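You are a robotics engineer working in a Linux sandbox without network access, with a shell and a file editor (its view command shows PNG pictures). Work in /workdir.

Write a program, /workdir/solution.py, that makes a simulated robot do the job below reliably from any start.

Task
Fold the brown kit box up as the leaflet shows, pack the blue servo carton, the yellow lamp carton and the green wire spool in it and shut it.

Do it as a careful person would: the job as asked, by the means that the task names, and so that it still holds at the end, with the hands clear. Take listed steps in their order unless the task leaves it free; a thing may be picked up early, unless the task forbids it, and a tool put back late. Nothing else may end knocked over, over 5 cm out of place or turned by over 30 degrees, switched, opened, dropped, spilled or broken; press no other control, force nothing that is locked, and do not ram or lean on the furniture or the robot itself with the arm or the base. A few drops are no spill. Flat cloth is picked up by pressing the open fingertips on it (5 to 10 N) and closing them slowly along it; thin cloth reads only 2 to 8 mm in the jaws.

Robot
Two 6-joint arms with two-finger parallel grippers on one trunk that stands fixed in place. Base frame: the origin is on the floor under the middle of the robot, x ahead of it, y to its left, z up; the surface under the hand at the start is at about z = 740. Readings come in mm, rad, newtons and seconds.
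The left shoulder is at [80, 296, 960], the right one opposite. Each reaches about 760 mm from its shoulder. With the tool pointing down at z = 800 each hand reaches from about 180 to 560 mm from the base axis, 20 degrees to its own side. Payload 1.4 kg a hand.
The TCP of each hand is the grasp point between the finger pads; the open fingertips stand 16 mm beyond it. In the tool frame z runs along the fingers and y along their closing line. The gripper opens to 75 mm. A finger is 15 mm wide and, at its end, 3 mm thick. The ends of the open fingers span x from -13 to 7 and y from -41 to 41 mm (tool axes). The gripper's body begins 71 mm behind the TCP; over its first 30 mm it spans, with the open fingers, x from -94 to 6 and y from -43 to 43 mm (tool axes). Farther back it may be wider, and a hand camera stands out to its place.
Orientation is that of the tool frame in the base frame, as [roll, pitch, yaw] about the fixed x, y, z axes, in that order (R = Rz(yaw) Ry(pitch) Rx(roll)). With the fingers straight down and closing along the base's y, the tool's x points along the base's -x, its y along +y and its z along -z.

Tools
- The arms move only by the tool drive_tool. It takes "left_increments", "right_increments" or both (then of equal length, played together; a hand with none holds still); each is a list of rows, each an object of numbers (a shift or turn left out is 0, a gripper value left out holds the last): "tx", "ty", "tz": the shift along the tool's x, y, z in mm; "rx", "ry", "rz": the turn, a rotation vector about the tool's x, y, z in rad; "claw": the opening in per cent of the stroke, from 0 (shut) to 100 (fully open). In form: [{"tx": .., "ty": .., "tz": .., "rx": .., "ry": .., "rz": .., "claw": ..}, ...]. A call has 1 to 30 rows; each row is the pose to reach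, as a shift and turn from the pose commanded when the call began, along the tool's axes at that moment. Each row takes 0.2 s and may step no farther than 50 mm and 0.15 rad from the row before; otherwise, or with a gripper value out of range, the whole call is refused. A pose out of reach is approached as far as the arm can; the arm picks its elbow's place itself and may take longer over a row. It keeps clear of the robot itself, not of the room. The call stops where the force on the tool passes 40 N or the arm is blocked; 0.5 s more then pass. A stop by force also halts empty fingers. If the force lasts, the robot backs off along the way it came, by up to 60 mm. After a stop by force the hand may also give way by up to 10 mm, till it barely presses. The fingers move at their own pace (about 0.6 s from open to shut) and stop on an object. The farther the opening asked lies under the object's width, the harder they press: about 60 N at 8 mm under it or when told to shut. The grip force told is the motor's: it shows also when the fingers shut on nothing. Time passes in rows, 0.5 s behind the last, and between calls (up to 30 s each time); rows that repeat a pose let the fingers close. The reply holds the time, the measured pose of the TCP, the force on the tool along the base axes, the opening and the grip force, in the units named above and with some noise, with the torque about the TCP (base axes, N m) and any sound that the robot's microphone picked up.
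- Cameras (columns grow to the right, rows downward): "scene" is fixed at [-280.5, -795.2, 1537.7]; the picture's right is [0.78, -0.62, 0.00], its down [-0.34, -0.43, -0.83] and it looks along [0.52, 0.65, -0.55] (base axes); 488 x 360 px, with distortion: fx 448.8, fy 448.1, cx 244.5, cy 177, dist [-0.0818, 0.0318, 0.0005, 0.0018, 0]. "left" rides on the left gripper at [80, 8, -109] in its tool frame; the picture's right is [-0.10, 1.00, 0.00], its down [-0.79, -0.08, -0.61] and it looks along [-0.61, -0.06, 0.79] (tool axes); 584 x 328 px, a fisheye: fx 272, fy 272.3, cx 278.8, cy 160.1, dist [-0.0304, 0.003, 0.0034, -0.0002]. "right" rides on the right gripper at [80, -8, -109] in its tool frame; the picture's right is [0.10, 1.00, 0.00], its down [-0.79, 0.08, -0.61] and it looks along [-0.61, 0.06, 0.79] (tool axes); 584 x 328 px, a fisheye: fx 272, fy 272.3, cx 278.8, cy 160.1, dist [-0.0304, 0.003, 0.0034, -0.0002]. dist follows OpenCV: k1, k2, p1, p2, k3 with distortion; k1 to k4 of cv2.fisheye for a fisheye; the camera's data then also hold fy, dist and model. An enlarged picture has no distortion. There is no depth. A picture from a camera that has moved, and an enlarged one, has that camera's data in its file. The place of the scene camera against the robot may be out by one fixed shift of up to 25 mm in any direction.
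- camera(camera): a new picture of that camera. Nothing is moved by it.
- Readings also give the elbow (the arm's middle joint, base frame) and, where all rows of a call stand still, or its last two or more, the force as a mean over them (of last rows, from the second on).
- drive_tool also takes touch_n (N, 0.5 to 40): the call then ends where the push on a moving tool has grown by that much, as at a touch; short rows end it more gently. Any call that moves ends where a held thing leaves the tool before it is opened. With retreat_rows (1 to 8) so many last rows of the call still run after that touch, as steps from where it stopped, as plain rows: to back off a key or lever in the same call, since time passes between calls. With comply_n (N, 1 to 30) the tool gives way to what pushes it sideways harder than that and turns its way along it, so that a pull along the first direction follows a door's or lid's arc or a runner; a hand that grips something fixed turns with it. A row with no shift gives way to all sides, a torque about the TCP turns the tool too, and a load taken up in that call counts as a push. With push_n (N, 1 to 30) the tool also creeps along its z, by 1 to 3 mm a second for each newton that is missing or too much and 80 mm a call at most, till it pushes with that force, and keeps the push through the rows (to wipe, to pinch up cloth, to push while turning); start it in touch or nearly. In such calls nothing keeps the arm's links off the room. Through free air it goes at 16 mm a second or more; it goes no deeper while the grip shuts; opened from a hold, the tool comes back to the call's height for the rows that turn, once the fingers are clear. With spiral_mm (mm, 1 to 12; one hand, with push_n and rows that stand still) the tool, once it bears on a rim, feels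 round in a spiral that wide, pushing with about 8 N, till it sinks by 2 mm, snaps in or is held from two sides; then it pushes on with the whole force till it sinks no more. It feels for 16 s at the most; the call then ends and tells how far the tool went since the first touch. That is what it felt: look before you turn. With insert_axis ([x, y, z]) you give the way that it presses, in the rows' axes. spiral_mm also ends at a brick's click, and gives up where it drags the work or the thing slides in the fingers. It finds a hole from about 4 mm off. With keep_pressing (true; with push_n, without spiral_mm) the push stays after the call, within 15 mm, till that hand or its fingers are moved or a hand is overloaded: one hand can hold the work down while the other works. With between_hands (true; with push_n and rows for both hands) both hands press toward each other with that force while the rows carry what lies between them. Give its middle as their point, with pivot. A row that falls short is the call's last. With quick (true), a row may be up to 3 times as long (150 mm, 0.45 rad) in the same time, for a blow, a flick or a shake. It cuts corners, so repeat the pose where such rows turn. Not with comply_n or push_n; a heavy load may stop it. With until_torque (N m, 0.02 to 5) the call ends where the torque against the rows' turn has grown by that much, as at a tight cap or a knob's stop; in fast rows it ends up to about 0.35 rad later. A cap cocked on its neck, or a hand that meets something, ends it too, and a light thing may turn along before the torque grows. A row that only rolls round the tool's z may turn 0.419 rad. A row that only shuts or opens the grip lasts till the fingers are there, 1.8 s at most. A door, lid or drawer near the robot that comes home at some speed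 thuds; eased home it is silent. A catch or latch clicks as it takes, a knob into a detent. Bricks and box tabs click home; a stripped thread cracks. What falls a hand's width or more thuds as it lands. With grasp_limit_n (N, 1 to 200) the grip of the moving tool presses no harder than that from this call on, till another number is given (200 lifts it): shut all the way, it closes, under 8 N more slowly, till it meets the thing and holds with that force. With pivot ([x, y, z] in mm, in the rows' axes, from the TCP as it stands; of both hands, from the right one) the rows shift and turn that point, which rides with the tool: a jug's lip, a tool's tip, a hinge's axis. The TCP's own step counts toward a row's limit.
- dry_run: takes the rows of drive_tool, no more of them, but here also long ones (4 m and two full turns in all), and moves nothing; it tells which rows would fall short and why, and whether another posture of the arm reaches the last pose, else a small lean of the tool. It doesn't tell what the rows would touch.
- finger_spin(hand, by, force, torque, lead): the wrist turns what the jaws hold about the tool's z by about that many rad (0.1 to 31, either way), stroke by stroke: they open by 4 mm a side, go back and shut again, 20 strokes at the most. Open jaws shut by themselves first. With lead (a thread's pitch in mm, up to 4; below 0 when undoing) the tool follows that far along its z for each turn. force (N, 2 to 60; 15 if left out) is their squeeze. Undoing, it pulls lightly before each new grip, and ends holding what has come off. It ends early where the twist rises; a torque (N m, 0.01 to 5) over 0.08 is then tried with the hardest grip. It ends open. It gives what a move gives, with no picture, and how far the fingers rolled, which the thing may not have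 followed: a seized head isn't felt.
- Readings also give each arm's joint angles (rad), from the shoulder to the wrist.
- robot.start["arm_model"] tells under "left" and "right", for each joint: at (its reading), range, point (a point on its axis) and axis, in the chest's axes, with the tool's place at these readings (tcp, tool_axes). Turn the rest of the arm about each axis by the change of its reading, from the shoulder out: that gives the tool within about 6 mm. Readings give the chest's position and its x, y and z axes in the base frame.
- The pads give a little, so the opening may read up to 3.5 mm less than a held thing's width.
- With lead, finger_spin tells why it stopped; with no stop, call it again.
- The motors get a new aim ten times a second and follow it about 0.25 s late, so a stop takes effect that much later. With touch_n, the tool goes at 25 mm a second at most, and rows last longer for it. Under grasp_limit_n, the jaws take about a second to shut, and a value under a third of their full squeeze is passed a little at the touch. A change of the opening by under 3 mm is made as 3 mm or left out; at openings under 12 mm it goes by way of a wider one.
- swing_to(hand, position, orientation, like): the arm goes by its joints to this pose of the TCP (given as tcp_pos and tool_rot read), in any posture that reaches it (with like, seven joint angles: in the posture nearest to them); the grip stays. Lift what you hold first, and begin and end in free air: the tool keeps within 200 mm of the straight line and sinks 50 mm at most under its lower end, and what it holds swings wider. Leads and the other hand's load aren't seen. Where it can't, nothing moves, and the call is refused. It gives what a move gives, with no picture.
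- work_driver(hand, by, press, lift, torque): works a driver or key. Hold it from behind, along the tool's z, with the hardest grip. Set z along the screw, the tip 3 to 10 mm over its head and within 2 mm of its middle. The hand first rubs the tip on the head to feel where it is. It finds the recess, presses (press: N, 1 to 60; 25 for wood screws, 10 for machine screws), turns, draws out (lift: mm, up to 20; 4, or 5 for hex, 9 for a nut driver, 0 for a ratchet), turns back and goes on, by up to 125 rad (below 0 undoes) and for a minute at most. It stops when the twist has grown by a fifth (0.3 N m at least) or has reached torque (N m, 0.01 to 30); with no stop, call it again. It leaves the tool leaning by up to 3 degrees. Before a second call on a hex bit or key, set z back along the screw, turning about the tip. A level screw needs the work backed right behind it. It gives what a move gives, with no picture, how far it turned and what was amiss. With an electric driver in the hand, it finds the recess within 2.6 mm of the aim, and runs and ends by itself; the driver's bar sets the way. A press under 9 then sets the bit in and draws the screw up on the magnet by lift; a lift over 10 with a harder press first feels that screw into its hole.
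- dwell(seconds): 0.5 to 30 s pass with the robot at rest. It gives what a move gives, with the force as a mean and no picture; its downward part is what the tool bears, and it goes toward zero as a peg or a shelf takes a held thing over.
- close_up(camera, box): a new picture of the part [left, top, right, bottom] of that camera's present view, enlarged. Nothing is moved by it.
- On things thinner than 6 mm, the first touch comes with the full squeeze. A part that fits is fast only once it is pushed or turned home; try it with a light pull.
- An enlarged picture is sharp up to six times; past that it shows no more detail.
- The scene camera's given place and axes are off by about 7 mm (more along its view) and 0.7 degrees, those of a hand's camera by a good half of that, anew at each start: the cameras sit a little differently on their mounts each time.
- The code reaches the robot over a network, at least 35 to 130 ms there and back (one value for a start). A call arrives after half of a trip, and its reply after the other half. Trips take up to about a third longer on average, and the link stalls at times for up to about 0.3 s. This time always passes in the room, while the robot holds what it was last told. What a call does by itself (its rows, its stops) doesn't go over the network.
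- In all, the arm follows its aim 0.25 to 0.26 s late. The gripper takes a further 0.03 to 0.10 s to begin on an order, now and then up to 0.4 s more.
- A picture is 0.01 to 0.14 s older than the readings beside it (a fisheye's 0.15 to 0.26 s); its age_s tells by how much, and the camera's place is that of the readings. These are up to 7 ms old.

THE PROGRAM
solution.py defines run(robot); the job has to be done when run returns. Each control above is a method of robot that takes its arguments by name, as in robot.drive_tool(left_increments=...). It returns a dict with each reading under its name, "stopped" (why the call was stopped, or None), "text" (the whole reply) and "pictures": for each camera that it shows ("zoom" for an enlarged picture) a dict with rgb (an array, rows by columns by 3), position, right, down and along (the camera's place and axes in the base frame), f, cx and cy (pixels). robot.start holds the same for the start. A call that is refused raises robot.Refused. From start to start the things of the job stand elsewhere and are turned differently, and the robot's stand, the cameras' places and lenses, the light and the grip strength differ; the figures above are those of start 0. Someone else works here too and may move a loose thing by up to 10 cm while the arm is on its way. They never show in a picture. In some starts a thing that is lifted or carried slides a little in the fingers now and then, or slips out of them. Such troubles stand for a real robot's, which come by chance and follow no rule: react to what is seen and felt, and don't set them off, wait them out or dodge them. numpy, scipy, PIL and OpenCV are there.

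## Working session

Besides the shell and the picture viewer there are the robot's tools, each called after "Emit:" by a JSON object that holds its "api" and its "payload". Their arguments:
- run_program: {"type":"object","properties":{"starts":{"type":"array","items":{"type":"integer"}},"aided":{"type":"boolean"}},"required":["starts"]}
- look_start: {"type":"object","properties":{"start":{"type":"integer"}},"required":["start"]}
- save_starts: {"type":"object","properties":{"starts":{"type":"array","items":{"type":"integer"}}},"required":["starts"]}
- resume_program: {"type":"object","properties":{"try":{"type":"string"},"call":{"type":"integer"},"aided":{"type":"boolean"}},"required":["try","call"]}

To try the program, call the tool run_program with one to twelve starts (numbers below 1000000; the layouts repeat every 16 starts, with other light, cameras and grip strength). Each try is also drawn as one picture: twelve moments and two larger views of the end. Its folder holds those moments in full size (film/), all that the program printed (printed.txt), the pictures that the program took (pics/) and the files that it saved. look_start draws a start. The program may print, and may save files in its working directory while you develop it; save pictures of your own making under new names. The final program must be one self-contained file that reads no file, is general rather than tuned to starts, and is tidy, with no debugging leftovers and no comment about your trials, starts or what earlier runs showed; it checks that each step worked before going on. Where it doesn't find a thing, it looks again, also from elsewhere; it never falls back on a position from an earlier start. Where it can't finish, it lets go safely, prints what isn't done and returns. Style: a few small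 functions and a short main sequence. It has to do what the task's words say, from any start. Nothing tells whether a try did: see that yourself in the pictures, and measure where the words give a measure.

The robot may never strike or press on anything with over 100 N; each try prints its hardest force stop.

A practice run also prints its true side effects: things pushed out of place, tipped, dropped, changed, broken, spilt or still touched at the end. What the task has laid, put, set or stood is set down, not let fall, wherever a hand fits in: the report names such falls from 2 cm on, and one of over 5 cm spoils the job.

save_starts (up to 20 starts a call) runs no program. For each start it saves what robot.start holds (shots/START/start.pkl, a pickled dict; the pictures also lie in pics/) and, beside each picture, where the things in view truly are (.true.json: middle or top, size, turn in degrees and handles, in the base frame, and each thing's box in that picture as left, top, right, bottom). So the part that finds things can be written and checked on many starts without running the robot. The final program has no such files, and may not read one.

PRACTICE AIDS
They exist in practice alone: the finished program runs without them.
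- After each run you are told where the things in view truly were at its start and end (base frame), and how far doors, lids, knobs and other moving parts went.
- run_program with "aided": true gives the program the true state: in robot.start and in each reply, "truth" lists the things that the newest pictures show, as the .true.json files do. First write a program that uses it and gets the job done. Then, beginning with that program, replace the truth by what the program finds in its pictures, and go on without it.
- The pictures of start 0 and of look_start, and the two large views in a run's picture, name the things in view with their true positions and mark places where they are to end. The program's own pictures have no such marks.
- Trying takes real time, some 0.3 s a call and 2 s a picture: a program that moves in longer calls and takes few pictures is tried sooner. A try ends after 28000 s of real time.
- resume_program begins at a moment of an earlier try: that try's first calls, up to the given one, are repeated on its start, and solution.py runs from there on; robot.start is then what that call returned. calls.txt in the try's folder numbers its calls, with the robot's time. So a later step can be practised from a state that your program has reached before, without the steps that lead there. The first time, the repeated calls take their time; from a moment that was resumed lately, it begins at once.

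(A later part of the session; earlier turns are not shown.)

```bash
cd /workdir/dev; cat p7_lid.py p9_main.py x_common.py
```

```text
# ---------------------------------------------------------------- the lid

BACK, WINGS = ("back wall", "lid", "lid flap"), ("right lid wing", "left lid wing")
SHUT, STUCK, AJAR = (dict(zip(BACK, angles)) for angles in ((90, 90, 90), (87, 80, 88), (50, 45, 55)))


def raise_lid(rig):
    """Slip the shut fingers under the flap and push the lid and the back wall up."""
    print('RAISE LID')
    along, tilt, lean, side = grid((-30, 0, 30), (46, 52, 58), np.arange(-40, 41, 5), (1, -1))
    turns = rot(X, -tilt) @ rot(Y, lean) @ rot(Z, 90 + 90 * side) @ DOWN
    tips = np.c_[low_corner(turns), 0 * side, 0 * side + TIP_Z]

    def stages_for(box):
        stages, sag = [], [min(box.angles[name], 0) for name in BACK[:2]]
        for wall, lid, spot, under, force in ((*sag, 212, -10, 0), (*sag, 184, -7.5, 0), (5, 3, 172, 2, 0.3), (10, 14, 160, 4, 0.5), (12, 30, 135, 4, 0.7),
                                              (12, 43, 90, 4, 0.7), (12, 52, 45, 4, 0.7), (14, 52, 8, 4, 1), (32, 40, 6, 4, 3), (52, 34, 6, 4, 4),
                                              (72, 32, 6, 4, 4.5), (91, 32, 6, 4, 6)):
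            bent = box.folded({"back wall": wall, "lid": lid})
            tip = apply(inv(box.pose) @ bent.frame("lid"), (spot, 0, -under))
            poses = box.pose @ frame(tip + np.multiply.outer(along, X), turns) @ frame(-tips)
            stages.append(Stage(bent, poses, 0, force * bent.frame("lid", lid * (spot > 20))[:3, 2]))
        return from_above(stages)

    work = Work(stages_for, ["table", *BACK], abs(lean) / 80 + abs(along) / 150 + abs(tilt - 55) / 40)
    hand, stages, _ = take_places(rig, work, holding(rig, (-50, -55), (50, 0)), "back wall")
    bend(hand, stages, 3)
    rig.ask("dwell", seconds=6)
    trace(hand, 'held')
    leave(hand, frame(rig.box.pose[:3, :3] @ (0, 130, 10)) @ hand.goal)
    review(hand, {"back wall": 40, "lid": 23, **{name: 88 for name in EARS if "back" in name}})


def lowering():
    """The work of the hand behind the lid: one finger pushes it over near its hinge, the other comes to rest on the back wall."""
    along, lean, side = grid((-30, 0, 30), np.arange(-30, 31, 5), (1, -1))

    def stages_for(box):
        wall, lid, stages = max(box.angles["back wall"], 38), max(box.angles["lid"], 23), []
        for angles, off, tilt, width, force in (((wall, lid), 45, 58, 10, 0), ((wall, lid), 12, 58, 10, 0), ((wall / 2 + 45, lid * 0.75 + 13), 0, 55, 20, 1.5),
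                                                ((90, lid / 2 + 26), 0, 50, 36, 3.5), ((90, lid / 4 + 41), 0, 47, 38, 4.5),
                                                ((90, 52), 0, 45, 38, 5), ((90, 62), 0, 45, 38, 5.5)):
            bent = box.folded({"back wall": angles[0], "lid": max(angles[1], lid)})
            turns = rot(X, -tilt) @ rot(Y, lean) @ rot(Z, 90 + 90 * side) @ DOWN
            tips = np.c_[low_corner(turns), side * (width / 2 + 1.5), 0 * side + TIP_Z]
            tip = apply(inv(box.pose) @ bent.frame("lid"), (30, 0, -CARD / 2)) + off * Y
            poses = box.pose @ frame(tip + np.multiply.outer(along, X), turns) @ frame(-tips)
            stages.append(Stage(bent, poses, width, force * bent.frame("lid")[:3, 2]))
        return stages

    return Work(stages_for, BACK, abs(lean) / 60 + abs(along) / 150)


def tucking():
    """The work of the hand in front: it holds the front wall down, straddles the flap's crease, leads the flap in and presses the lid."""
    along, lean, side = grid((-30, 0, 30), np.arange(-35, 36, 5), (1, -1))

    def stages_for(box):
        flap = box.angles["lid flap"]

        def stage(state, tip, tilt, width, force=(0, 0, 0)):
            turns = rot(X, tilt) @ rot(Y, lean) @ rot(Z, 90 + 90 * side) @ DOWN
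            tips = np.c_[low_corner(turns), -side * (width / 2 + 1), 0 * side + TIP_Z]
            return Stage(state, box.pose @ frame(np.add(tip, np.multiply.outer(along, X)), turns) @ frame(-tips), width, box.pose[:3, :3] @ force)

        def straddle(lid, angle, loose=0, tilt=None, down=1):
            bent = box.folded(dict(zip(BACK, (90, max(lid, min(box.angles["lid"], 77)), angle))))
            panels = [inv(box.pose) @ bent.frame(name) for name in BACK[1:]]
            top, front = apply(panels[0], (131, 0, -CARD / 2)), apply(panels[1], (24, 0, -CARD / 2))
            _, y, z = top - front
            force = -0.11 * (angle - flap) * panels[0][:3, 0] * (tilt is None) - down * Z
            return stage(bent, top, np.degrees(np.arctan2(z, y)) if tilt is None else tilt, np.hypot(y, z) + loose, force)

        closing, tucked, shut = (box.folded(dict(zip(BACK, angles))) for angles in ((90, 50), (90, 80, 95), (90, 90, 90)))
        return [stage(box, (0, -78, 121), 30, 0), stage(closing, (0, -78, 53), 30, 0, HOLD), stage(closing, (0, -110, 75), 30, 0),
                stage(closing, (0, -100, 170), 15, 10), stage(closing, (0, -10, 175), 5, 46), straddle(52, flap, 4, 5, 0), straddle(62, flap, 2, 5),
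                straddle(65, flap + 14), straddle(66, flap / 2 + 64), straddle(68, 116), straddle(73, 116), straddle(80, 112),
                stage(tucked, (0, -70, 112), 30, 36), stage(tucked, (0, -50, 95), 10, 0), stage(tucked, (0, -50, 70), 10, 0, -Z),
                stage(shut, (0, -50, 51), 10, 0, -1.5 * Z)]

    return Work(stages_for, [*FRONT, "lid", "lid flap"], abs(lean) / 70 + abs(along) / 150)


def shut_lid(rig):
    """Push the lid over till its wings are inside, tuck the flap in and press the lid home; False if the wings caught on the sides."""
    print('SHUT')
    hand, stages, tuck = take_places(rig, lowering(), tucking(), "lid")
    helper, behind = hand.other, rig.box.pose[:3, :3] @ (0, -2, -5)
    bend(hand, stages, 3)
    helper.drive(helper.plan(helper.goal) + [row for stage in tuck[:2] for row in helper.plan(stage.pose, stage.width)])
    rig.box, rig.doubt["lid"] = rig.box.folded({"back wall": 89, "lid": 50}), UNSEEN
    observe(helper)
    entered, home = rig.box.angles["lid"] > 45, False
    if entered:
        helper.move(tuck[2].pose, width=tuck[2].width)
        if bend(helper, tuck[3:-4], 4, behind, 1, 16) and bend(helper, tuck[-4:], 6, behind, 1, 12):
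            rig.ask("dwell", seconds=4)
            home = apply(helper.pose(), TIP)[2] < TABLE_Z + 59
        trace(helper, f'pressed {home}')
    hand.move(hand.goal, hand.goal @ frame(-60 * Z))
    helper.move(frame(10 * Z) @ helper.goal @ frame(-60 * Z), width=helper.width + 10)
    state = tell_apart(helper, SHUT if home else STUCK, AJAR)
    if state is SHUT:
        rig.locked = rig.locked | SHUT
    else:
        review(helper, state)
    return entered


# ---------------------------------------------------------------- the job

def recover(hand, closely):
    """Both hands let go, and one looks at the box afresh; if wanted, also at each crease that is in doubt."""
    rig = hand.rig
    for each in rig.hands:
        each.let_go()
    rig.doubt = {name: max(doubt, 8 if abs(rig.box.angles[name]) > FLAT else 3) for name, doubt in rig.doubt.items()}
    inspect(hand, *(name for name in CREASES if closely and rig.doubt[name] > 10 and name not in rig.locked))


def until(rig, goal, done, move, tries):
    """Repeat a move till the goal is seen to be reached, and recover from the troubles on the way."""
    troubles, recovered = 0, 0
    while troubles < 5:
        try:
            if recovered < troubles:
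                recover(rig.hands[troubles % 2], troubles == recovered + 1)
                recovered = troubles
            if done():
                return
            if not tries:
                break
            tries -= 1
            move()
        except (Trouble, rig.robot.Refused) as trouble:
            troubles += 1
            print('TROUBLE', trouble)
    raise Trouble(goal)


def fold(rig, name, least, move, *how, tries=5):
    """Repeat a move till a crease stays folded by the least angle."""
    until(rig, f"folding the {name}", lambda: rig.box.angles[name] >= least, lambda: move(rig, *how), tries)


def folded(rig, names):
    return sum(rig.box.angles[name] for name in names)


def raise_side(rig, name, demands):
    """The next move for a side. Prying goes on till the pinch meets ever lower demands, the sooner if the box can be slid for it."""
    angle, movable = rig.box.angles[name], max(rig.box.angles[side] for side in SIDES) > 45
    if angle > 45:
        push_side(rig, name, 155)
    elif angle > RAISED and max(ease_of_turning(rig, name), (angle - 35) / 15 if movable else -9) > next(demands, -9):
        turn_up(rig, name)
    else:
        pry(rig, name)


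def fold_sides(rig):
    """The side that is easier to get at comes first; should it fail, it is tried again after the other."""
    def ease(name):
        return ease_of_turning(rig, name) - 5 * (rig.inland(rig.box.frame(name)[:3, 3]) < 60)

    waiting = sorted(SIDES, key=ease, reverse=True)
    for _ in range(6):
        name = waiting.pop(0)
        try:
            fold(rig, name, 86, raise_side, name, iter((-0.3, -0.6, -1)), tries=11)
        except Trouble:
            waiting.append(name)
            recover(rig.hands[0], True)
        if not waiting:
            return mark(rig, 'sides')
    raise Trouble("raising the sides")


def fold_ears(rig):
    """Fold the ears that can be got at."""
    for name in EARS:
        if "back" in name or rig.box.angles["front wall"] < 25:
            fold(rig, name, 85, push_ear, name)


def fold_front(rig):
    def attempt():
        fold_ears(rig)
        until(rig, "lifting the inner wall", lambda: folded(rig, FRONT) > 23, lambda: pry(rig, "inner wall"), 8)
        fold_ears(rig)
        for name in SIDES:
            fold(rig, name, 86, push_side, name, 95)
        mark(rig, 'pried')
        roll_front(rig)
        if rig.locked:
            seat_front(rig)

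    until(rig, "locking the front wall", lambda: rig.locked and rig.clicks, attempt, 6)
    mark(rig, 'front')


def fold_lid(rig):
    def attempt():
        fold_ears(rig)
        until(rig, "lifting the lid flap", lambda: folded(rig, BACK) > 26, lambda: pry(rig, "lid flap"), 8)
        raise_lid(rig)

    until(rig, "raising the back wall", lambda: rig.box.angles["back wall"] > 31, attempt, 4)
    mark(rig, 'raised')
    for name in WINGS:
        fold(rig, name, 78, twist, name, 154)
    fold(rig, "lid flap", 45, twist, "lid flap", 108)
    mark(rig, 'wings')


def fill(rig):
    """The box is packed where it can be shut."""
    work, hold = lowering(), tucking()
    until(rig, "placing the box", lambda: share_out(rig, work.stages_for(rig.box), work, hold).hand, lambda: arrange(rig, work, hold, "lid"), 3)
    for name in ITEMS:
        until(rig, f"packing the {name}", lambda: name in rig.packed, lambda: pack(rig, name), 12)
    mark(rig, 'packed')


def shut(rig):
    def attempt():
        if rig.box.angles["back wall"] < 25 or rig.box.angles["lid flap"] < 40:
            fold_lid(rig)
        if not shut_lid(rig):
            for name in WINGS:
                twist(rig, name, 158)

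    until(rig, "shutting the lid", lambda: "lid" in rig.locked, attempt, 5)

import pickle, time, os
np.set_printoptions(precision=1,suppress=True,linewidth=200)
LOG=[]; TRUE={}; TRACE=[]
def truth(rig):
    r=rig.reply
    for t in r.get('truth',[]):
        n=t['name'][14:] or 'base'
        if t['name'].startswith('brown kit box') and n in PANELS:
            if 'moves' in t: TRUE[n]=t['now']
            if n=='base': TRUE['pose']=frame([t['centre'][0],t['centre'][1],740],rot(Z,t['yaw']))
        elif t['name'] in ITEMS and 'centre' in t: TRUE[t['name']]=(t['centre'],t['yaw'],t['tilt'])
    if 'pose' not in TRUE: return rig.box
    b=Box(TRUE['pose'],{k:v for k,v in TRUE.items() if k in PANELS})
    pts=[(apply(inv(b.pose)@b.frame(n),(BOUNDS[n][0]+BOUNDS[n][1])/2),t['centre']) for t in r.get('truth',[]) for n in [t['name'][14:]] if t['name'].startswith('brown kit box') and n in ('lid','lid flap','inner wall','front wall','back wall') and 'centre' in t]
    num=den=0
    for p,c in pts:
        d=apply(inv(b.pose),c); num+=p[0]*d[1]-p[1]*d[0]; den+=p[:2]@p[:2]
    b.pose=b.pose@frame(rotation=rot(Z,np.degrees(num/(den+100**2))))
    return b
SHORT={''.join(w[0] for w in k.split()):k for k in PANELS}
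def show(b): return ' '.join(f'{s}{b.angles[k]:.0f}' for s,k in SHORT.items() if abs(b.angles[k])>2.5)
def where(T): return '(%.0f,%.0f,%.0f)'%(*T[:2,3],yaw_of(T)%360)
def rig_axes(h): return h.rig.box.pose[:3,:3]
def differ(a,b,least=2.5): return ' '.join(f'{s}{a.angles[k]:.0f}' for s,k in SHORT.items() if abs(a.angles[k]-b.angles[k])>least)
def trace(h,tag):
    r=h.rig.reply
    if 'truth' in r: print('     .',tag,f"w{h.opening():.0f}"*(h.opening()>1),(r['stopped'] or '')[:30],differ(truth(h.rig),h.rig.box))
def log_view(hand,view,fit):
    rig=hand.rig; t=truth(rig); pic=dict(view.picture); pic['rgb']=cv2.imencode('.jpg',pic['rgb'],[1,97])[1]
    LOG.append(dict(side=hand.side,pic=pic,pose=hand.pose(),reading=hand.reading(),mount=hand.mount,grey=hand.grey,true=(t.pose,t.angles),prior=(rig.box.pose,rig.box.angles),doubt=dict(rig.doubt),clock=rig.reply['clock'],
        fit=fit and (fit.box.pose,fit.box.angles,fit.camera),balls=[h.chain.balls(h.pose(),h.opening()) for h in rig.hands]))
    bad=fit and fit.misses>1.5*fit.matches+4
    if fit: print(f'    see{len(LOG)-1} {hand.side[0]} t{rig.reply["clock"]:.0f} {sum(fit.matches)}/{sum(fit.misses)}',where(fit.box.pose),differ(fit.box,rig.box),'| true',where(t.pose),differ(t,fit.box,3.5),'| amiss'*any(bad),*[s for s,b in zip(SHORT,bad) if b])
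    else: print(f'    see{len(LOG)-1} nothing')
def save_state(rig,name='state.pkl'):
    d={k:v for k,v in rig.__dict__.items() if k not in('robot','hands','box','reply')}; d['things']={k:tuple(v) for k,v in rig.things.items()}
    pickle.dump(([{k:v for k,v in h.__dict__.items() if k not in('rig','chain','nominal')} for h in rig.hands],(rig.box.pose,rig.box.angles),[h.chain.__dict__ for h in rig.hands],d,TRUE),open(name,'wb'))
def mark(rig,tag):
    rig.ask('dwell',seconds=.55); save_state(rig,tag+'.pkl'); print('MARK',tag,round(rig.reply['clock'],1),where(rig.box.pose),show(rig.box))
def load_state(robot,path):
    ds,B,cs,d,T=pickle.load(open('/workdir/runs/'+path,'rb')); rig=Rig.__new__(Rig); rig.robot=robot; rig.hands=[]
    rig.reply=robot.dwell(seconds=.5)
    for e,c in zip(ds,cs):
        h=Hand.__new__(Hand); h.__dict__.update(e); h.rig=rig; h.chain=Chain.__new__(Chain); h.chain.__dict__.update(c); h.nominal=copy(h.chain); h.nominal.offsets=np.zeros(6); h.nominal.stand=np.eye(4); rig.hands.append(h)
    rig.locked={}; rig.__dict__.update(d); rig.packed=d['packed'] if isinstance(d.get('packed'),dict) else {n:inv(B[0])@d['things'][n][0] for n in d.get('packed',())}; TRUE.update(T); rig.box=Box(*B); rig.things={k:Block(v[0],np.array(v[1]),np.array(v[2])) for k,v in rig.things.items()}
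    RIG[:]=[rig]; return rig
RIG=[]
def new_rig(robot):
    RIG[:]=[Rig(robot)]; return RIG[0]
def run(robot):
    try: main(Spy(robot))
    except Trouble as e: print('TROUBLE',e)
    finally:
        pickle.dump(LOG,open('log.pkl','wb'))
        if RIG: mark(RIG[0],'end')
class Spy:
    """prints what the robot says beyond its readings"""
    def __init__(s,robot): s.r=robot; s.start=robot.start; s.Refused=robot.Refused
    def __getattr__(s,name):
        f=getattr(s.r,name)
        def g(**k):
            r=f(**k)
            if name in('drive_tool','swing_to'):
                odd=[l for l in r['text'].split('\n') if l.strip() and not l.startswith(('clock','left_','right_','chest','truth','stops so far')) and 'joints allow' not in l]
                if odd: print('  SAYS',r['clock'],' | '.join(odd)[:200])
            return r
        return g
_out=open('dev.txt','w',buffering=1) if '/workdir/dev' not in os.getcwd() else None
_print=print
def print(*a,**k): _print(*a,**k,file=_out)
def resumed(robot,runs='07*'):
    """the state at the mark whose time is that of robot.start"""
    import glob,re
    now=robot.start['clock']; p0=robot.start['left_tcp_pos']
    hits=[(abs(float(l.split()[2])-now),f,l) for f in glob.glob(f'/workdir/runs/{runs}/dev.txt') for l in open(f) if l.startswith('MARK')]
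    _,f,l=min(hits); tag=l.split()[1]; run=f.split('/')[-2]; print('resumed',run,l.strip())
    rig=load_state(robot,f'{run}/{tag}.pkl')
    if [m for m in open(f) if m.startswith('MARK '+tag)][-1]!=l:
        x,y,a=eval(l.split()[3]); rig.box=Box(level(x,y,a,TABLE_Z),{SHORT[k]:float(v) for k,v in re.findall(r' ([a-z]+)(-?\d+)',l.split(')')[1])}); rig.locked={}; rig.clicks=0; TRUE.clear()
        rig.doubt=dict.fromkeys(CREASES,3.)
        for h in rig.hands:
            h.command,h.load,h.unsure=h.reading(),np.zeros(6),True; h.goal,h.width=h.pose(),h.opening(); h.swing(h.goal)
    return rig
def variant():
    return int(open('/workdir/dev/counter').read())
```

```bash
cd /workdir/dev; cat dv.sh; ./dv.sh 074 18 | cut -c1-200 | head -150
```

```text
#!/bin/sh
# dv.sh RUN START [from-pattern] : condensed dev log
f=$(ls -d /workdir/runs/$1_start$2)/dev.txt
sed -n "/${3:-MARK surveyed}/,/${4:-NEVER}/p" $f | sed -E 's/^ +//; s/\. \[[^]]*\] \[[^]]*\] lag(\[[^]]*\]) \[[^]]*\]/L/; s/\. \[[^]]*\] \[[^]]*\] lag(\[[^]]*\]) \[[^]]*\]/L\1/; s/ +/ /g; s/-0\.?([] ])/0\1/g; s/\[ /[/g; s/ \]/]/g; s/ way None//; s/\| true/T/' | awk '{ if ($0 ~ /^(L\[|\. |along|hold|work)/) printf " ;%s",$0; else printf "\n%s",$0 }' | cut -c1-420

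MARK surveyed 90.2 (410,-107,197) 
PRY right side
plan (410,-107,197) 0.58 right
see14 r t105 104/4 (410,-106,197) T (414,-106,198)  ;along 0.0 lean 0 side -1 tilt 35 ;. squeezed w66  ;. tilted w42 rs6
see15 r t121 200/8 (408,-107,197) rs5 T (411,-106,198) 
PRY right side
plan (408,-107,197) 0.59 right
see16 r t126 106/3 (408,-105,198) T (411,-106,198)  ;along 0.0 lean 0 side -1 tilt 35
SAYS 129.4 stopped in row 10 (right hand): the force on the tool passed its limit at 40 N (the readings are from after the stop); the commanded pose is now the measured one
see17 r t137 167/9 (423,-102,196) rs5 T (428,-104,196) 
PRY right side
plan (423,-102,196) 0.67 right
see18 r t144 99/2 (424,-103,196) T (428,-104,196)  ;along -19.333333333333336 lean 0 side -1 tilt 28 ;. squeezed w66 rs8 ;. tilted w50 rs31
see19 r t161 174/8 (427,-103,195) T (431,-102,195) 
PRY right side
plan (427,-103,195) 0.7 right
see20 r t166 106/3 (428,-102,195) T (431,-102,195)  ;along 0.0 lean 0 side -1 tilt 28 ;. squeezed w66  ;. tilted w51 rs52
see21 r t184 175/16 (431,-101,194) T (435,-100,194) 
PRY right side
plan (431,-101,194) 0.72 right
see22 r t190 108/2 (432,-100,194) T (435,-100,194)  ;along 0.0 lean 0 side -1 tilt 28 ;. squeezed w64  ;. tilted w47 rs61
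see23 r t207 150/12 (438,-100,193) rs29 T (441,-99,193) 
TURN right side
plan (438,-100,193) -0.12 left
see24 l t217 115/26 (439,-99,193) T (441,-99,193) | amiss l ;. pinched right side [35.9 -46.5 -3.5] [-0.21, 0.56, -0.8] w6 rs64 ;. carried w2 rs74
see25 l t232 175/20 (447,-94,192) T (449,-95,193) 
PUSH right side 155
plan (447,-94,192) -0.24 right
see26 l t238 92/1 (446,-95,193) T (449,-95,193)  ;hold left [-42.4 -44.9 6.9] [0.08, 0.15, -0.99]
see27 r t249 66/5 (446,-95,192) T (449,-95,193)  ;work right [[-0.0, 1.0, 0.0], [-0.34, 0.0, -0.94], [139.01, 1.0, 26.94]]
L 
L 
L rs74
L rs98
L rs116
L rs139 rfe-8 rbe-8
L rs147 rfe-28 rbe-28 ;. held rs159 rfe-72 rbe-72
see28 r t275 212/12 (445,-96,192) rfe-39 rbe-39 T (449,-95,193) 
PRY left side
plan (445,-96,192) -0.07 left
see29 l t288 120/30 (446,-95,192) T (449,-95,193) | amiss l ;along 58.0 lean -36 side -1 tilt 42 ;. squeezed w68 
SAYS 299.5 stopped in row 8 (left hand): the arm was blocked (hand on something outside); the commanded pose is now the measured one ;. tilted w34 stopped in row 8 (left hand): 
see30 l t307 138/24 (444,-93,193) ls0 T (448,-94,193) | amiss b
PRY left side
plan (444,-93,193) 0.01 left
see31 l t312 122/27 (444,-93,193) T (448,-94,193) | amiss l ;along 58.0 lean -36 side -1 tilt 42 ;. squeezed w69 
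SAYS 323.7 stopped in row 8 (left hand): the arm was blocked (hand on something outside); the commanded pose is now the measured one ;. tilted w30 stopped in row 8 (left hand): 
see32 l t331 156/10 (444,-91,193) ls-1 T (449,-92,193) 
PRY left side
plan (444,-91,193) 0.02 left
see33 l t336 118/32 (445,-92,193) T (449,-92,193) | amiss l ;along 58.0 lean -36 side -1 tilt 42 ;. squeezed w69 
SAYS 346.8 stopped in row 8 (left hand): the arm was blocked (hand on something outside); the commanded pose is now the measured one ;. tilted w36 stopped in row 8 (left hand): 
see34 l t355 148/33 (444,-91,193) ls-1 T (449,-91,193) | amiss l
PRY left side
plan (444,-91,193) 0.04 left
see35 l t359 121/28 (443,-91,193) T (449,-91,193) | amiss l ;along 58.0 lean -36 side -1 tilt 42 ;. squeezed w70 
SAYS 370.4 stopped in row 8 (left hand): the arm was blocked (hand on something outside); the commanded pose is now the measured one ;. tilted w34 stopped in row 8 (left hand): 
see36 l t378 151/38 (444,-89,193) ls0 llw-6 T (448,-89,193) llw0 | amiss lf
PRY left side
plan (444,-89,193) 0.05 left
see37 l t383 126/23 (445,-89,193) lf-11 rlw-5 T (448,-89,193) lf0 rlw0 llw0 | amiss llw ;along 58.0 lean -36 side -1 tilt 42 ;. squeezed w69 lf0 rfe-39 rlw0 llw-0 ;. tilted w42 lf0 rfe-39 rlw0 llw-0
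see38 l t400 129/27 (445,-87,193) ls-1 T (449,-87,193) lf0 rlw0 llw0 
PRY left side
plan (445,-87,193) 0.04 left
see39 l t404 111/20 (445,-87,193) T (449,-87,193) lf0 rlw0 llw0 | amiss llw ;along 58.0 lean -36 side -1 tilt 42 ;. squeezed w70 lf0 rfe-39 rlw0 llw-0
SAYS 416.7 stopped in row 8 (left hand): the arm was blocked (hand on something outside); the commanded pose is now the measured one ;. tilted w12 stopped in row 8 (left hand): lf0 rfe-39 rlw0 llw-0
see40 l t424 116/28 (445,-86,193) rlw-9 ls-1 T (448,-86,194) lf0 rfe-39 rlw0 llw0 
PRY left side
plan (445,-86,193) 0.09 left
see41 l t428 109/21 (445,-86,193) T (448,-86,194) lf0 rfe-39 rlw0 llw0 | amiss llw ;along 58.0 lean -36 side -1 tilt 42 ;. squeezed w69 bw0 lf0 rfe-39 rlw0 llw-0 ;. tilted w34 bw0 lf0 rfe-39 rlw0 llw-
see42 l t446 150/39 (444,-85,194) lf-13 ls-1 llw-15 T (450,-84,194) bw0 lf0 rfe-39 rlw0 llw0 
PRY left side
plan (444,-85,194) 0.12 left
see43 l t452 113/18 (446,-83,193) llw-5 T (450,-84,194) bw0 lf0 rfe-39 rlw0 llw0  ;along 58.0 lean -36 side -1 tilt 42 ;. squeezed w69 bw0 l0 lf0 rfe-39 rlw0 llw-0
SAYS 463.4 stopped in row 8 (left hand): the arm was blocked (hand on something outside); the commanded pose is now the measured one ;. tilted w34 stopped in row 8 (left hand): bw0 l0 lf0 rfe-39 rlw0 
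see44 l t471 180/22 (445,-80,194) ls-2 llw-11 T (448,-82,194) bw0 l0 lf0 rlw0 llw0 
PRY left side
plan (445,-80,194) 0.14 left
see45 l t475 107/24 (445,-82,194) T (448,-82,194) bw0 l0 lf0 rlw0 llw0 | amiss llw ;along 58.0 lean -36 side -1 tilt 42 ;. squeezed w69 bw0 l0 lf0 rfe-39 rlw0 llw-0
SAYS 486.3 stopped in row 8 (left hand): the arm was blocked (hand on something outside); the commanded pose is now the measured one ;. tilted w36 stopped in row 8 (left hand): bw0 l0 lf0 rfe-39 rlw0 
see46 l t494 155/28 (444,-81,194) ls-1 T (447,-81,194) bw0 lf0 rfe-39 rlw0 llw0 | amiss rlw
PRY left side
plan (444,-81,194) 0.19 left
see47 l t499 110/20 (444,-82,194) T (447,-81,194) bw0 lf0 rfe-39 rlw0 llw0 | amiss llw ;along 58.0 lean -36 side -1 tilt 42 ;. squeezed w67 bw0 l0 lf0 rfe-39 rlw0 llw-0 ;. tilted w35 bw0 l0 lf0 rfe-39
see48 l t518 161/26 (444,-78,194) ls-2 llw0 T (447,-79,194) bw0 lf0 rfe-39 rlw0 
PRY left side
plan (444,-78,194) 0.2 left
see49 l t523 117/17 (444,-79,194) llw-3 T (447,-79,194) bw0 lf0 rfe-39 rlw0  ;along 58.0 lean -36 side -1 tilt 42 ;. squeezed w66 bw0 lf0 rfe-39 rlw0 llw0 ;. tilted w32 bw0 lf0 rfe-39 rlw0 llw0
see50 l t541 162/23 (443,-77,194) ls-2 llw-14 T (448,-77,194) bw0 lf0 rfe-39 rlw0 llw0 | amiss rlw
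see51 l t550 127/26 (445,-77,194) rs94 rfe-38 ls0 llw-8 T (448,-77,194) bw0 lf0 rlw0 llw0 
PRY left side
plan (445,-77,194) 0.21 left
see52 l t553 113/18 (445,-76,194) llw-5 T (448,-77,194) bw0 lf0 rlw0 llw0 | amiss bw ;along 58.0 lean -36 side -1 tilt 42 ;. squeezed w68 bw0 lf0 rlw0 llw0
SAYS 563.7 stopped in row 8 (left hand): the arm was blocked (hand on something outside); the commanded pose is now the measured one ;. tilted w31 stopped in row 8 (left hand): bw0 lf0 rlw0 llw0
see53 l t571 182/16 (442,-76,194) lf-1 rlw-5 ls0 T (448,-75,194) rlw0 
PRY left side
plan (442,-76,194) 0.25 left
see54 l t575 121/29 (444,-75,194) T (448,-75,194) l0 rlw0 | amiss l ;along 58.0 lean -36 side -1 tilt 42 ;. squeezed w70 bw0 l0 rlw0 llw0
SAYS 585.6 stopped in row 8 (left hand): the arm was blocked (hand on something outside); the commanded pose is now the measured one ;. tilted w37 stopped in row 8 (left hand): bw0 l0 rlw0 llw0
see55 l t594 188/15 (444,-76,194) ls1 T (449,-74,194) 
PRY left side
plan (444,-76,194) 0.23 left
see56 l t598 122/29 (445,-75,194) T (449,-74,194) | amiss l ;along 58.0 lean -36 side -1 tilt 42 ;. squeezed w68 bw0 l-0
SAYS 609.1 stopped in row 8 (left hand): the arm was blocked (hand on something outside); the commanded pose is now the measured one ;. tilted w36 stopped in row 8 (left hand): bw0 l-0
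see57 l t616 156/15 (447,-71,194) ls0 T (449,-73,194) 
PRY left side
plan (447,-71,194) 0.22 left
see58 l t620 125/27 (445,-73,194) T (449,-73,194) | amiss l ;along 58.0 lean -36 side -1 tilt 42 ;. squeezed w70  ;. tilted w40 
see59 l t638 191/14 (446,-73,194) rbe-40 ls1 T (451,-72,194) 
PRY left side
plan (446,-73,194) 0.19 left
see60 l t642 126/27 (447,-72,194) T (451,-72,194) | amiss l ;along 58.0 lean -36 side -1 tilt 42 ;. squeezed w69  ;. tilted w35 
see61 l t659 131/23 (447,-70,194) lf-6 rbe-37 ls1 llw-3 T (452,-69,194) lf0 llw0 
PRY left side
plan (447,-70,194) 0.16 left
see62 l t663 110/22 (448,-69,194) rlw-7 T (452,-69,194) lf0 rlw0  ;along 58.0 lean -36 side -1 tilt 42 ;. squeezed w68 bw0 lf0 rfe-39 rlw0 llw0 ;. tilted w26 bw0 lf0 rfe-39 rlw0 llw0
see63 l t680 151/32 (451,-67,193) lf-13 ls0 llw-6 T (453,-68,194) bw0 lf0 rlw0 llw0 
PRY left side
plan (451,-67,193) 0.11 left
see64 l t684 114/18 (449,-69,193) T (453,-68,194) bw0 lf0 rfe-39 rlw0 llw0  ;along 58.0 lean -36 side -1 tilt 42 ;. squeezed w69 bw0 lf0 rfe-39 rlw0 llw0
SAYS 695.1 stopped in row 8 (left hand): the arm was blocked (hand on something outside); the commanded pose is now the measured one ;. tilted w34 stopped in row 8 (left hand): bw0 lf0 rfe-39 rlw0 llw
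see65 l t702 118/21 (447,-68,193) rlw-11 ls0 T (452,-67,194) bw0 lf0 rfe-39 rlw0 llw0 
PRY left side
plan (447,-68,193) 0.16 left
see66 l t705 112/20 (449,-67,193) T (452,-67,194) bw0 lf0 rfe-39 rlw0 llw0 | amiss bw ;along 58.0 lean -36 side -1 tilt 42 ;. squeezed w69 bw0 l0 lf0 rfe-39 rlw0 llw0
SAYS 716.0 stopped in row 8 (left hand): the arm was blocked (hand on something outside); the commanded pose is now the measured one ;. tilted w36 stopped in row 8 (left hand): bw0 l0 lf0 rfe-39 rlw0 
see67 l t722 121/28 (448,-65,194) rlw-12 ls-1 llw-11 T (451,-65,194) bw0 lf0 rfe-39 rlw0 llw0 
PRY left side
plan (448,-65,194) 0.19 left
see68 l t726 111/20 (448,-65,194) T (451,-65,194) bw0 lf0 rfe-39 rlw0 llw0 | amiss bw llw ;along 58.0 lean -36 side -1 tilt 42 ;. squeezed w69 bw0 l0 lf0 rfe-39 rlw0 llw0
SAYS 736.5 stopped in row 8 (left hand): the arm was blocked (hand on something outside); the commanded pose is now the measured one ;. tilted w36 stopped in row 8 (left hand): bw0 l0 lf0 rfe-39 rlw0 
see69 l t744 177/26 (446,-62,194) ls-2 T (450,-63,194) bw0 l0 lf0 rlw0 llw0 
PRY left side
plan (446,-62,194) 0.26 left
see70 l t750 106/27 (447,-63,194) T (450,-63,194) bw0 l0 lf0 rfe-39 rlw0 llw0 | amiss bw llw ;along 58.0 lean -36 side -1 tilt 42 ;. squeezed w67 bw0 l0 lf0 rfe-39 rlw0 llw0 ;. tilted w36 bw0 l0 lf0 r
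see71 l t767 159/30 (448,-61,194) rfe-39 ls-1 T (452,-61,194) bw0 l0 lf0 rlw0 llw0 
PRY left side
plan (448,-61,194) 0.23 left
see72 l t771 109/30 (448,-62,194) T (452,-61,194) bw0 l0 lf0 rlw0 llw0 | amiss bw ;along 58.0 lean -36 side -1 tilt 42 ;. squeezed w70 bw0 l0 lf0 rlw0 llw0
SAYS 782.5 stopped in row 8 (left hand): the arm was blocked (hand on something outside); the commanded pose is now the measured one ;. tilted w26 stopped in row 8 (left hand): bw0 l0 lf0 rlw0 llw0
see73 l t790 137/29 (448,-59,194) ls-1 T (451,-60,194) bw0 l0 lf0 rlw0 llw0 | amiss rlw
see74 l t799 167/13 (446,-61,194) lf-1 rlw-1 llw-2 T (451,-60,194) bw0 l0 
PRY left side
plan (446,-61,194) 0.29 left
see75 l t802 125/27 (447,-61,194) T (451,-60,194) bw0 l0 | amiss l ;along 58.0 lean -36 side -1 tilt 42 ;. squeezed w68 bw0 l0 rlw0
SAYS 814.8 stopped in row 8 (left hand): the arm was blocked (hand on something outside); the commanded pose is now the measured one ;. tilted w12 stopped in row 8 (left hand): bw0 l0 rlw0
see76 l t821 131/25 (447,-59,194) ls1 T (450,-58,195) bw0 l0 | amiss l
PRY left side
plan (447,-59,194) 0.29 left
```

```bash
cd /workdir/dev; ./dv.sh 074 25 "MARK packed" | cut -c1-330; echo; echo ------; ./dv.sh 074 19 "MARK pried" | cut -c1-400 | head -90
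```

```text
MARK packed 1648.2 (406,-16,175) fw90 wt90 iw90 bw40 l23 lf48 rs90 rfe90 rbe98 rlw85 ls90 lfe90 lbe92 llw91
SHUT
plan (406,-16,175) 0.17 right
see136 l t1654 154/35 (406,-17,175) lf52 rlw88 T (405,-13,175) | amiss l ;hold left [0.1 -78.3 50.6] [-0.09, 0.5, -0.86]
see137 r t1662 52/0 (404,-16,175) T (405,-13,175)  ;work right [[1.0, -0.0, 0.0], [-0.0, -0.85, -0.53], [1.0, 162.4, 61.87]]
L w10 rbe96
L w20 bw69 l27 rbe96
L w36 bw90 l39 rbe96
L w39 bw91 l45 rbe96
L w39 bw91 l49 rbe96
L w39 bw91 l59 rbe96
see138 l t1675 115/2 (405,-18,174) l60 T (405,-13,175) 
L w46 l64 rbe96
L w46 l65 rbe96
L w39 l69 rbe96
L w36 l74 rbe96
L w27 bw86 l81 rbe89
L w27 bw87 l85 rbe89
L w27 bw87 l88 lf42 rbe89
L w27 bw87 l89 lf34 rbe89
L w36 bw87 l88 lf40 rbe89
L bw87 l88 lf41 rbe89
L bw87 l88 lf41 rbe89
L bw87 l90 lf26 rbe89
L bw87 l90 lf24 rbe89 ;. pressed True bw87 l90 lf24 rbe89
see139 l t1704 8/100 (413,-24,175) bw87 l90 lf90 T (379,-66,187) bw83 l65 lf44 rbe89 | amiss wt l ls
apart [-52. -78.4]
see140 l t1710 56/30 (385,-76,97) bw50 l44 T (378,-66,187) bw73 l58 lf45 rbe88 | amiss lf
apart [-16.8 -40.4]
ASTRAY left [-9.9 1.3 10.3 -0.5 -2.5 -0.1] False
see141 l t1716 64/37 (381,-68,188) l90 lf90 T (381,-68,187) bw74 l58 rbe88 | amiss l
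apart [25. -100.]
DONE fw89 wt89 iw91 bw52 l55 lf54 rs89 rfe90 rbe88 rlw88 ls90 lfe90 lbe89 llw88
MARK end 1725.6 (381,-68,188) fw89 wt90 iw90 bw89 l90 lf90 rs89 rfe90 rbe99 rlw88 ls90 lfe90 lbe91 llw91

------

MARK pried 925.0 (416,-101,158) wt23 rs91 rfe93 rbe95 ls89 lfe93 lbe94
ROLL
plan (416,-101,158) -0.5 left way [[380.0, -121.0, 176.0]]
SLIDE [-36. -19. 18.] right side right 0.95
see73 r t969 115/47 (413,-102,158) rs94 T (418,-96,159) wt27  ;. pinched right side [8.9 18.4 -1.3] [0.0, 0.02, -1.0] w2 fw0 wt27 rs90 ls92 ;. carried w2 fw0 wt27 rs90 ls92
see74 r t981 139/20 (379,-123,175) rs87 T (382,-116,176) 
plan (379,-123,175) -0.45 left
see75 r t993 138/10 (378,-122,175) T (382,-116,176) wt27  ;hold right [-32.6 43.1 3.6] [0.05, -0.13, -0.99]
see76 l t1001 157/43 (377,-119,175) T (382,-116,176) ls85 | amiss l ;work left [[1.0, -0.0, -0.0], [-0.0, 0.67, -0.74], [16.0, -206.44, 26.88]]
L wt27 ls85
L wt27 ls85
L wt27 ls85
L wt42 iw5 ls84
L fw13 wt41 iw4 ls84
L fw28 wt41 ls84
L fw37 wt41 ls84
L w46 fw58 wt41 ls84
L w46 fw58 wt40 ls84
L w46 fw69 wt40 ls84
L w43 fw84 wt37 ls84
L w43 fw91 wt40 rfe98 ls84
L w43 fw91 wt41 rfe101 ls84 lfe96
L w40 fw92 wt51 rfe115 ls84 lfe103
L w40 fw92 wt52 iw5 rfe114 ls84 lfe102
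L w40 fw91 wt59 iw7 rfe114 ls84 lfe101
L w40 fw91 wt63 iw10 rfe114 ls84 lfe102
L w37 fw91 wt65 iw14 rfe113 ls84 lfe102
L w37 fw91 wt66 iw16 rfe113 ls84 lfe102
L w37 fw91 wt64 iw26 rfe112 ls85 lfe102
L w37 fw91 wt64 iw28 rfe110 ls85 lfe102
L w31 fw91 wt65 iw32 rfe106 ls86 lfe102
L w25 fw91 wt63 iw42 rfe104 ls87 lfe100
L w16 fw90 wt67 iw97 ls87 ;. squeezed w8 fw90 wt68 iw112 rfe90 ls88 lfe90 ;. eased 13 w9 fw90 wt68 iw112 rfe90 ls88 lfe90 ;. eased 10 w9 fw90 wt68 iw112 rfe90 ls88 lfe90 ;. eased 8 w9 fw90 wt68 iw112 rfe90 ls88 lfe90 ;. eased 6 w9 fw90 wt68 iw112 rfe90 ls88 lfe90
see77 l t1053 231/48 (378,-121,176) fw49 wt43 iw64 rs89 T (382,-116,177) wt39 rfe90 | amiss l
apart [135.8 202.2 185.2 187.8 134.2]
see78 l t1059 70/19 (377,-120,176) wt43 iw62 T (382,-116,177) wt39 iw66 rs90 rfe90 
apart [132.2 260.8 213.6 220. 126.]
see79 l t1065 141/22 (377,-122,176) rs89 T (382,-116,177) iw66 
MARK pried 1066.8 (377,-122,176) fw52 wt42 iw60 rs89 rfe86 rbe94 ls86 lfe86 lbe94
ROLL
plan (377,-122,176) -0.48 left way [[409.0, -41.0, 167.0]]
SLIDE [32. 81. -9.] right side left 0.92
see80 l t1089 148/50 (378,-121,176) T (382,-116,177) wt39 iw66 | amiss b ;. pinched right side [8.8 -22.3 -0.2] [-0.01, 0.1, -1.0] w2 wt39 iw66 rfe90 lfe89 ;. carried w2 wt39 iw66 rfe90 lfe89
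see81 l t1101 140/15 (405,-40,167) T (408,-35,168) wt39 iw66 
plan (405,-40,167) 0.13 left
see82 r t1113 216/11 (404,-40,167) rfe84 lfe91 T (408,-35,168) iw66 rfe90  ;hold right [53.7 22.4 4.7] [-0.01, -0.17, -0.99]
see83 l t1120 103/10 (405,-43,167) T (408,-35,168) wt39 iw66 rfe90  ;work left [[1.0, 0.0, -0.0], [-0.0, 0.67, -0.74], [-14.0, -206.44, 26.88]]
L wt39 iw66 rfe90
L wt39 iw66 rfe90
L wt39 iw66 rfe90
L wt39 iw66 rfe90
L wt39 iw66 rfe90
L wt39 iw66 rfe90
L wt39 iw66 rfe90
L wt39 iw66 rfe90
L w46 wt39 iw66 rfe90
L w46 fw59 wt40 iw66 rfe90
L w46 wt39 iw66 rfe90
L w46 fw64 iw68 rfe90
L w46 fw58 iw67 rfe90
L w41 fw65 wt40 iw68 rfe90
L w41 fw68 wt39 iw66 rfe90
L w41 fw82 wt39 iw66 rfe90
L w38 fw78 wt40 iw68 rfe90
L w39 fw78 wt40 iw67 rfe90
L w39 fw78 iw71 rfe90
L w39 fw78 iw71 rfe90
L w40 fw82 wt47 iw85 rfe89 ls90
L w40 fw82 wt47 iw85 rfe89 ls90
L w36 fw86 wt52 iw94 rfe89 ls90
L w36 fw86 wt52 iw93 rfe89 ls90
L w36 fw85 wt52 iw90 rfe89 ls90
L w36 fw85 wt52 iw89 rfe89 ls90
L w32 fw86 wt52 iw94 rfe89 ls90
L w25 fw88 wt56 iw99 rfe90 ls90
L w16 fw89 wt59 iw109 rfe90 ls89
L w16 fw89 wt59 iw109 rfe90 ls89 ;. squeezed w8 fw90 wt61 iw118 rfe90 ls89 ;. eased 13 w9 fw90 wt62 iw118 rfe90 ls89 ;. eased 10 w9 fw90 wt67 iw113 rfe90 ;. eased 8 w9 fw90 wt67 iw113 rfe90 ;. eased 6 w9 fw90 wt67 iw113 rfe90
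see84 l t1178 192/38 (404,-41,167) fw49 wt43 iw64 rs89 ls90 T (408,-35,168) wt39 iw70 | amiss l
apart [121.2 169.2 163. 165.2 116.2]
see85 l t1182 156/34 (403,-40,167) wt41 iw59 rs90 ls89 T (408,-35,168) iw70 | amiss l
apart [205. 304.8 279.2 271.2 180.6]
see86 l t1187 184/31 (405,-40,167) wt44 iw64 ls90 T (408,-35,168) wt39 iw70 rfe89 | amiss wt
apart [332.4 470.2 431.4 419. 304.8]
see87 l t1192 198/44 (404,-41,167) fw49 wt43 iw62 rs89 ls90 T (408,-35,168) wt39 iw70 | amiss wt l
apart [457.4 641.8 585.8 576.2 414.8]
see88 l t1196 165/41 (404,-41,168) T (408,-35,168) fw52 wt39 iw70 | amiss l
MARK pried 1198.8 (404,-41,168) fw48 wt44 iw63 rs90 rfe86 rbe94 ls89 lfe86 lbe96
ROLL
plan (404,-41,168) 0.19 left
```

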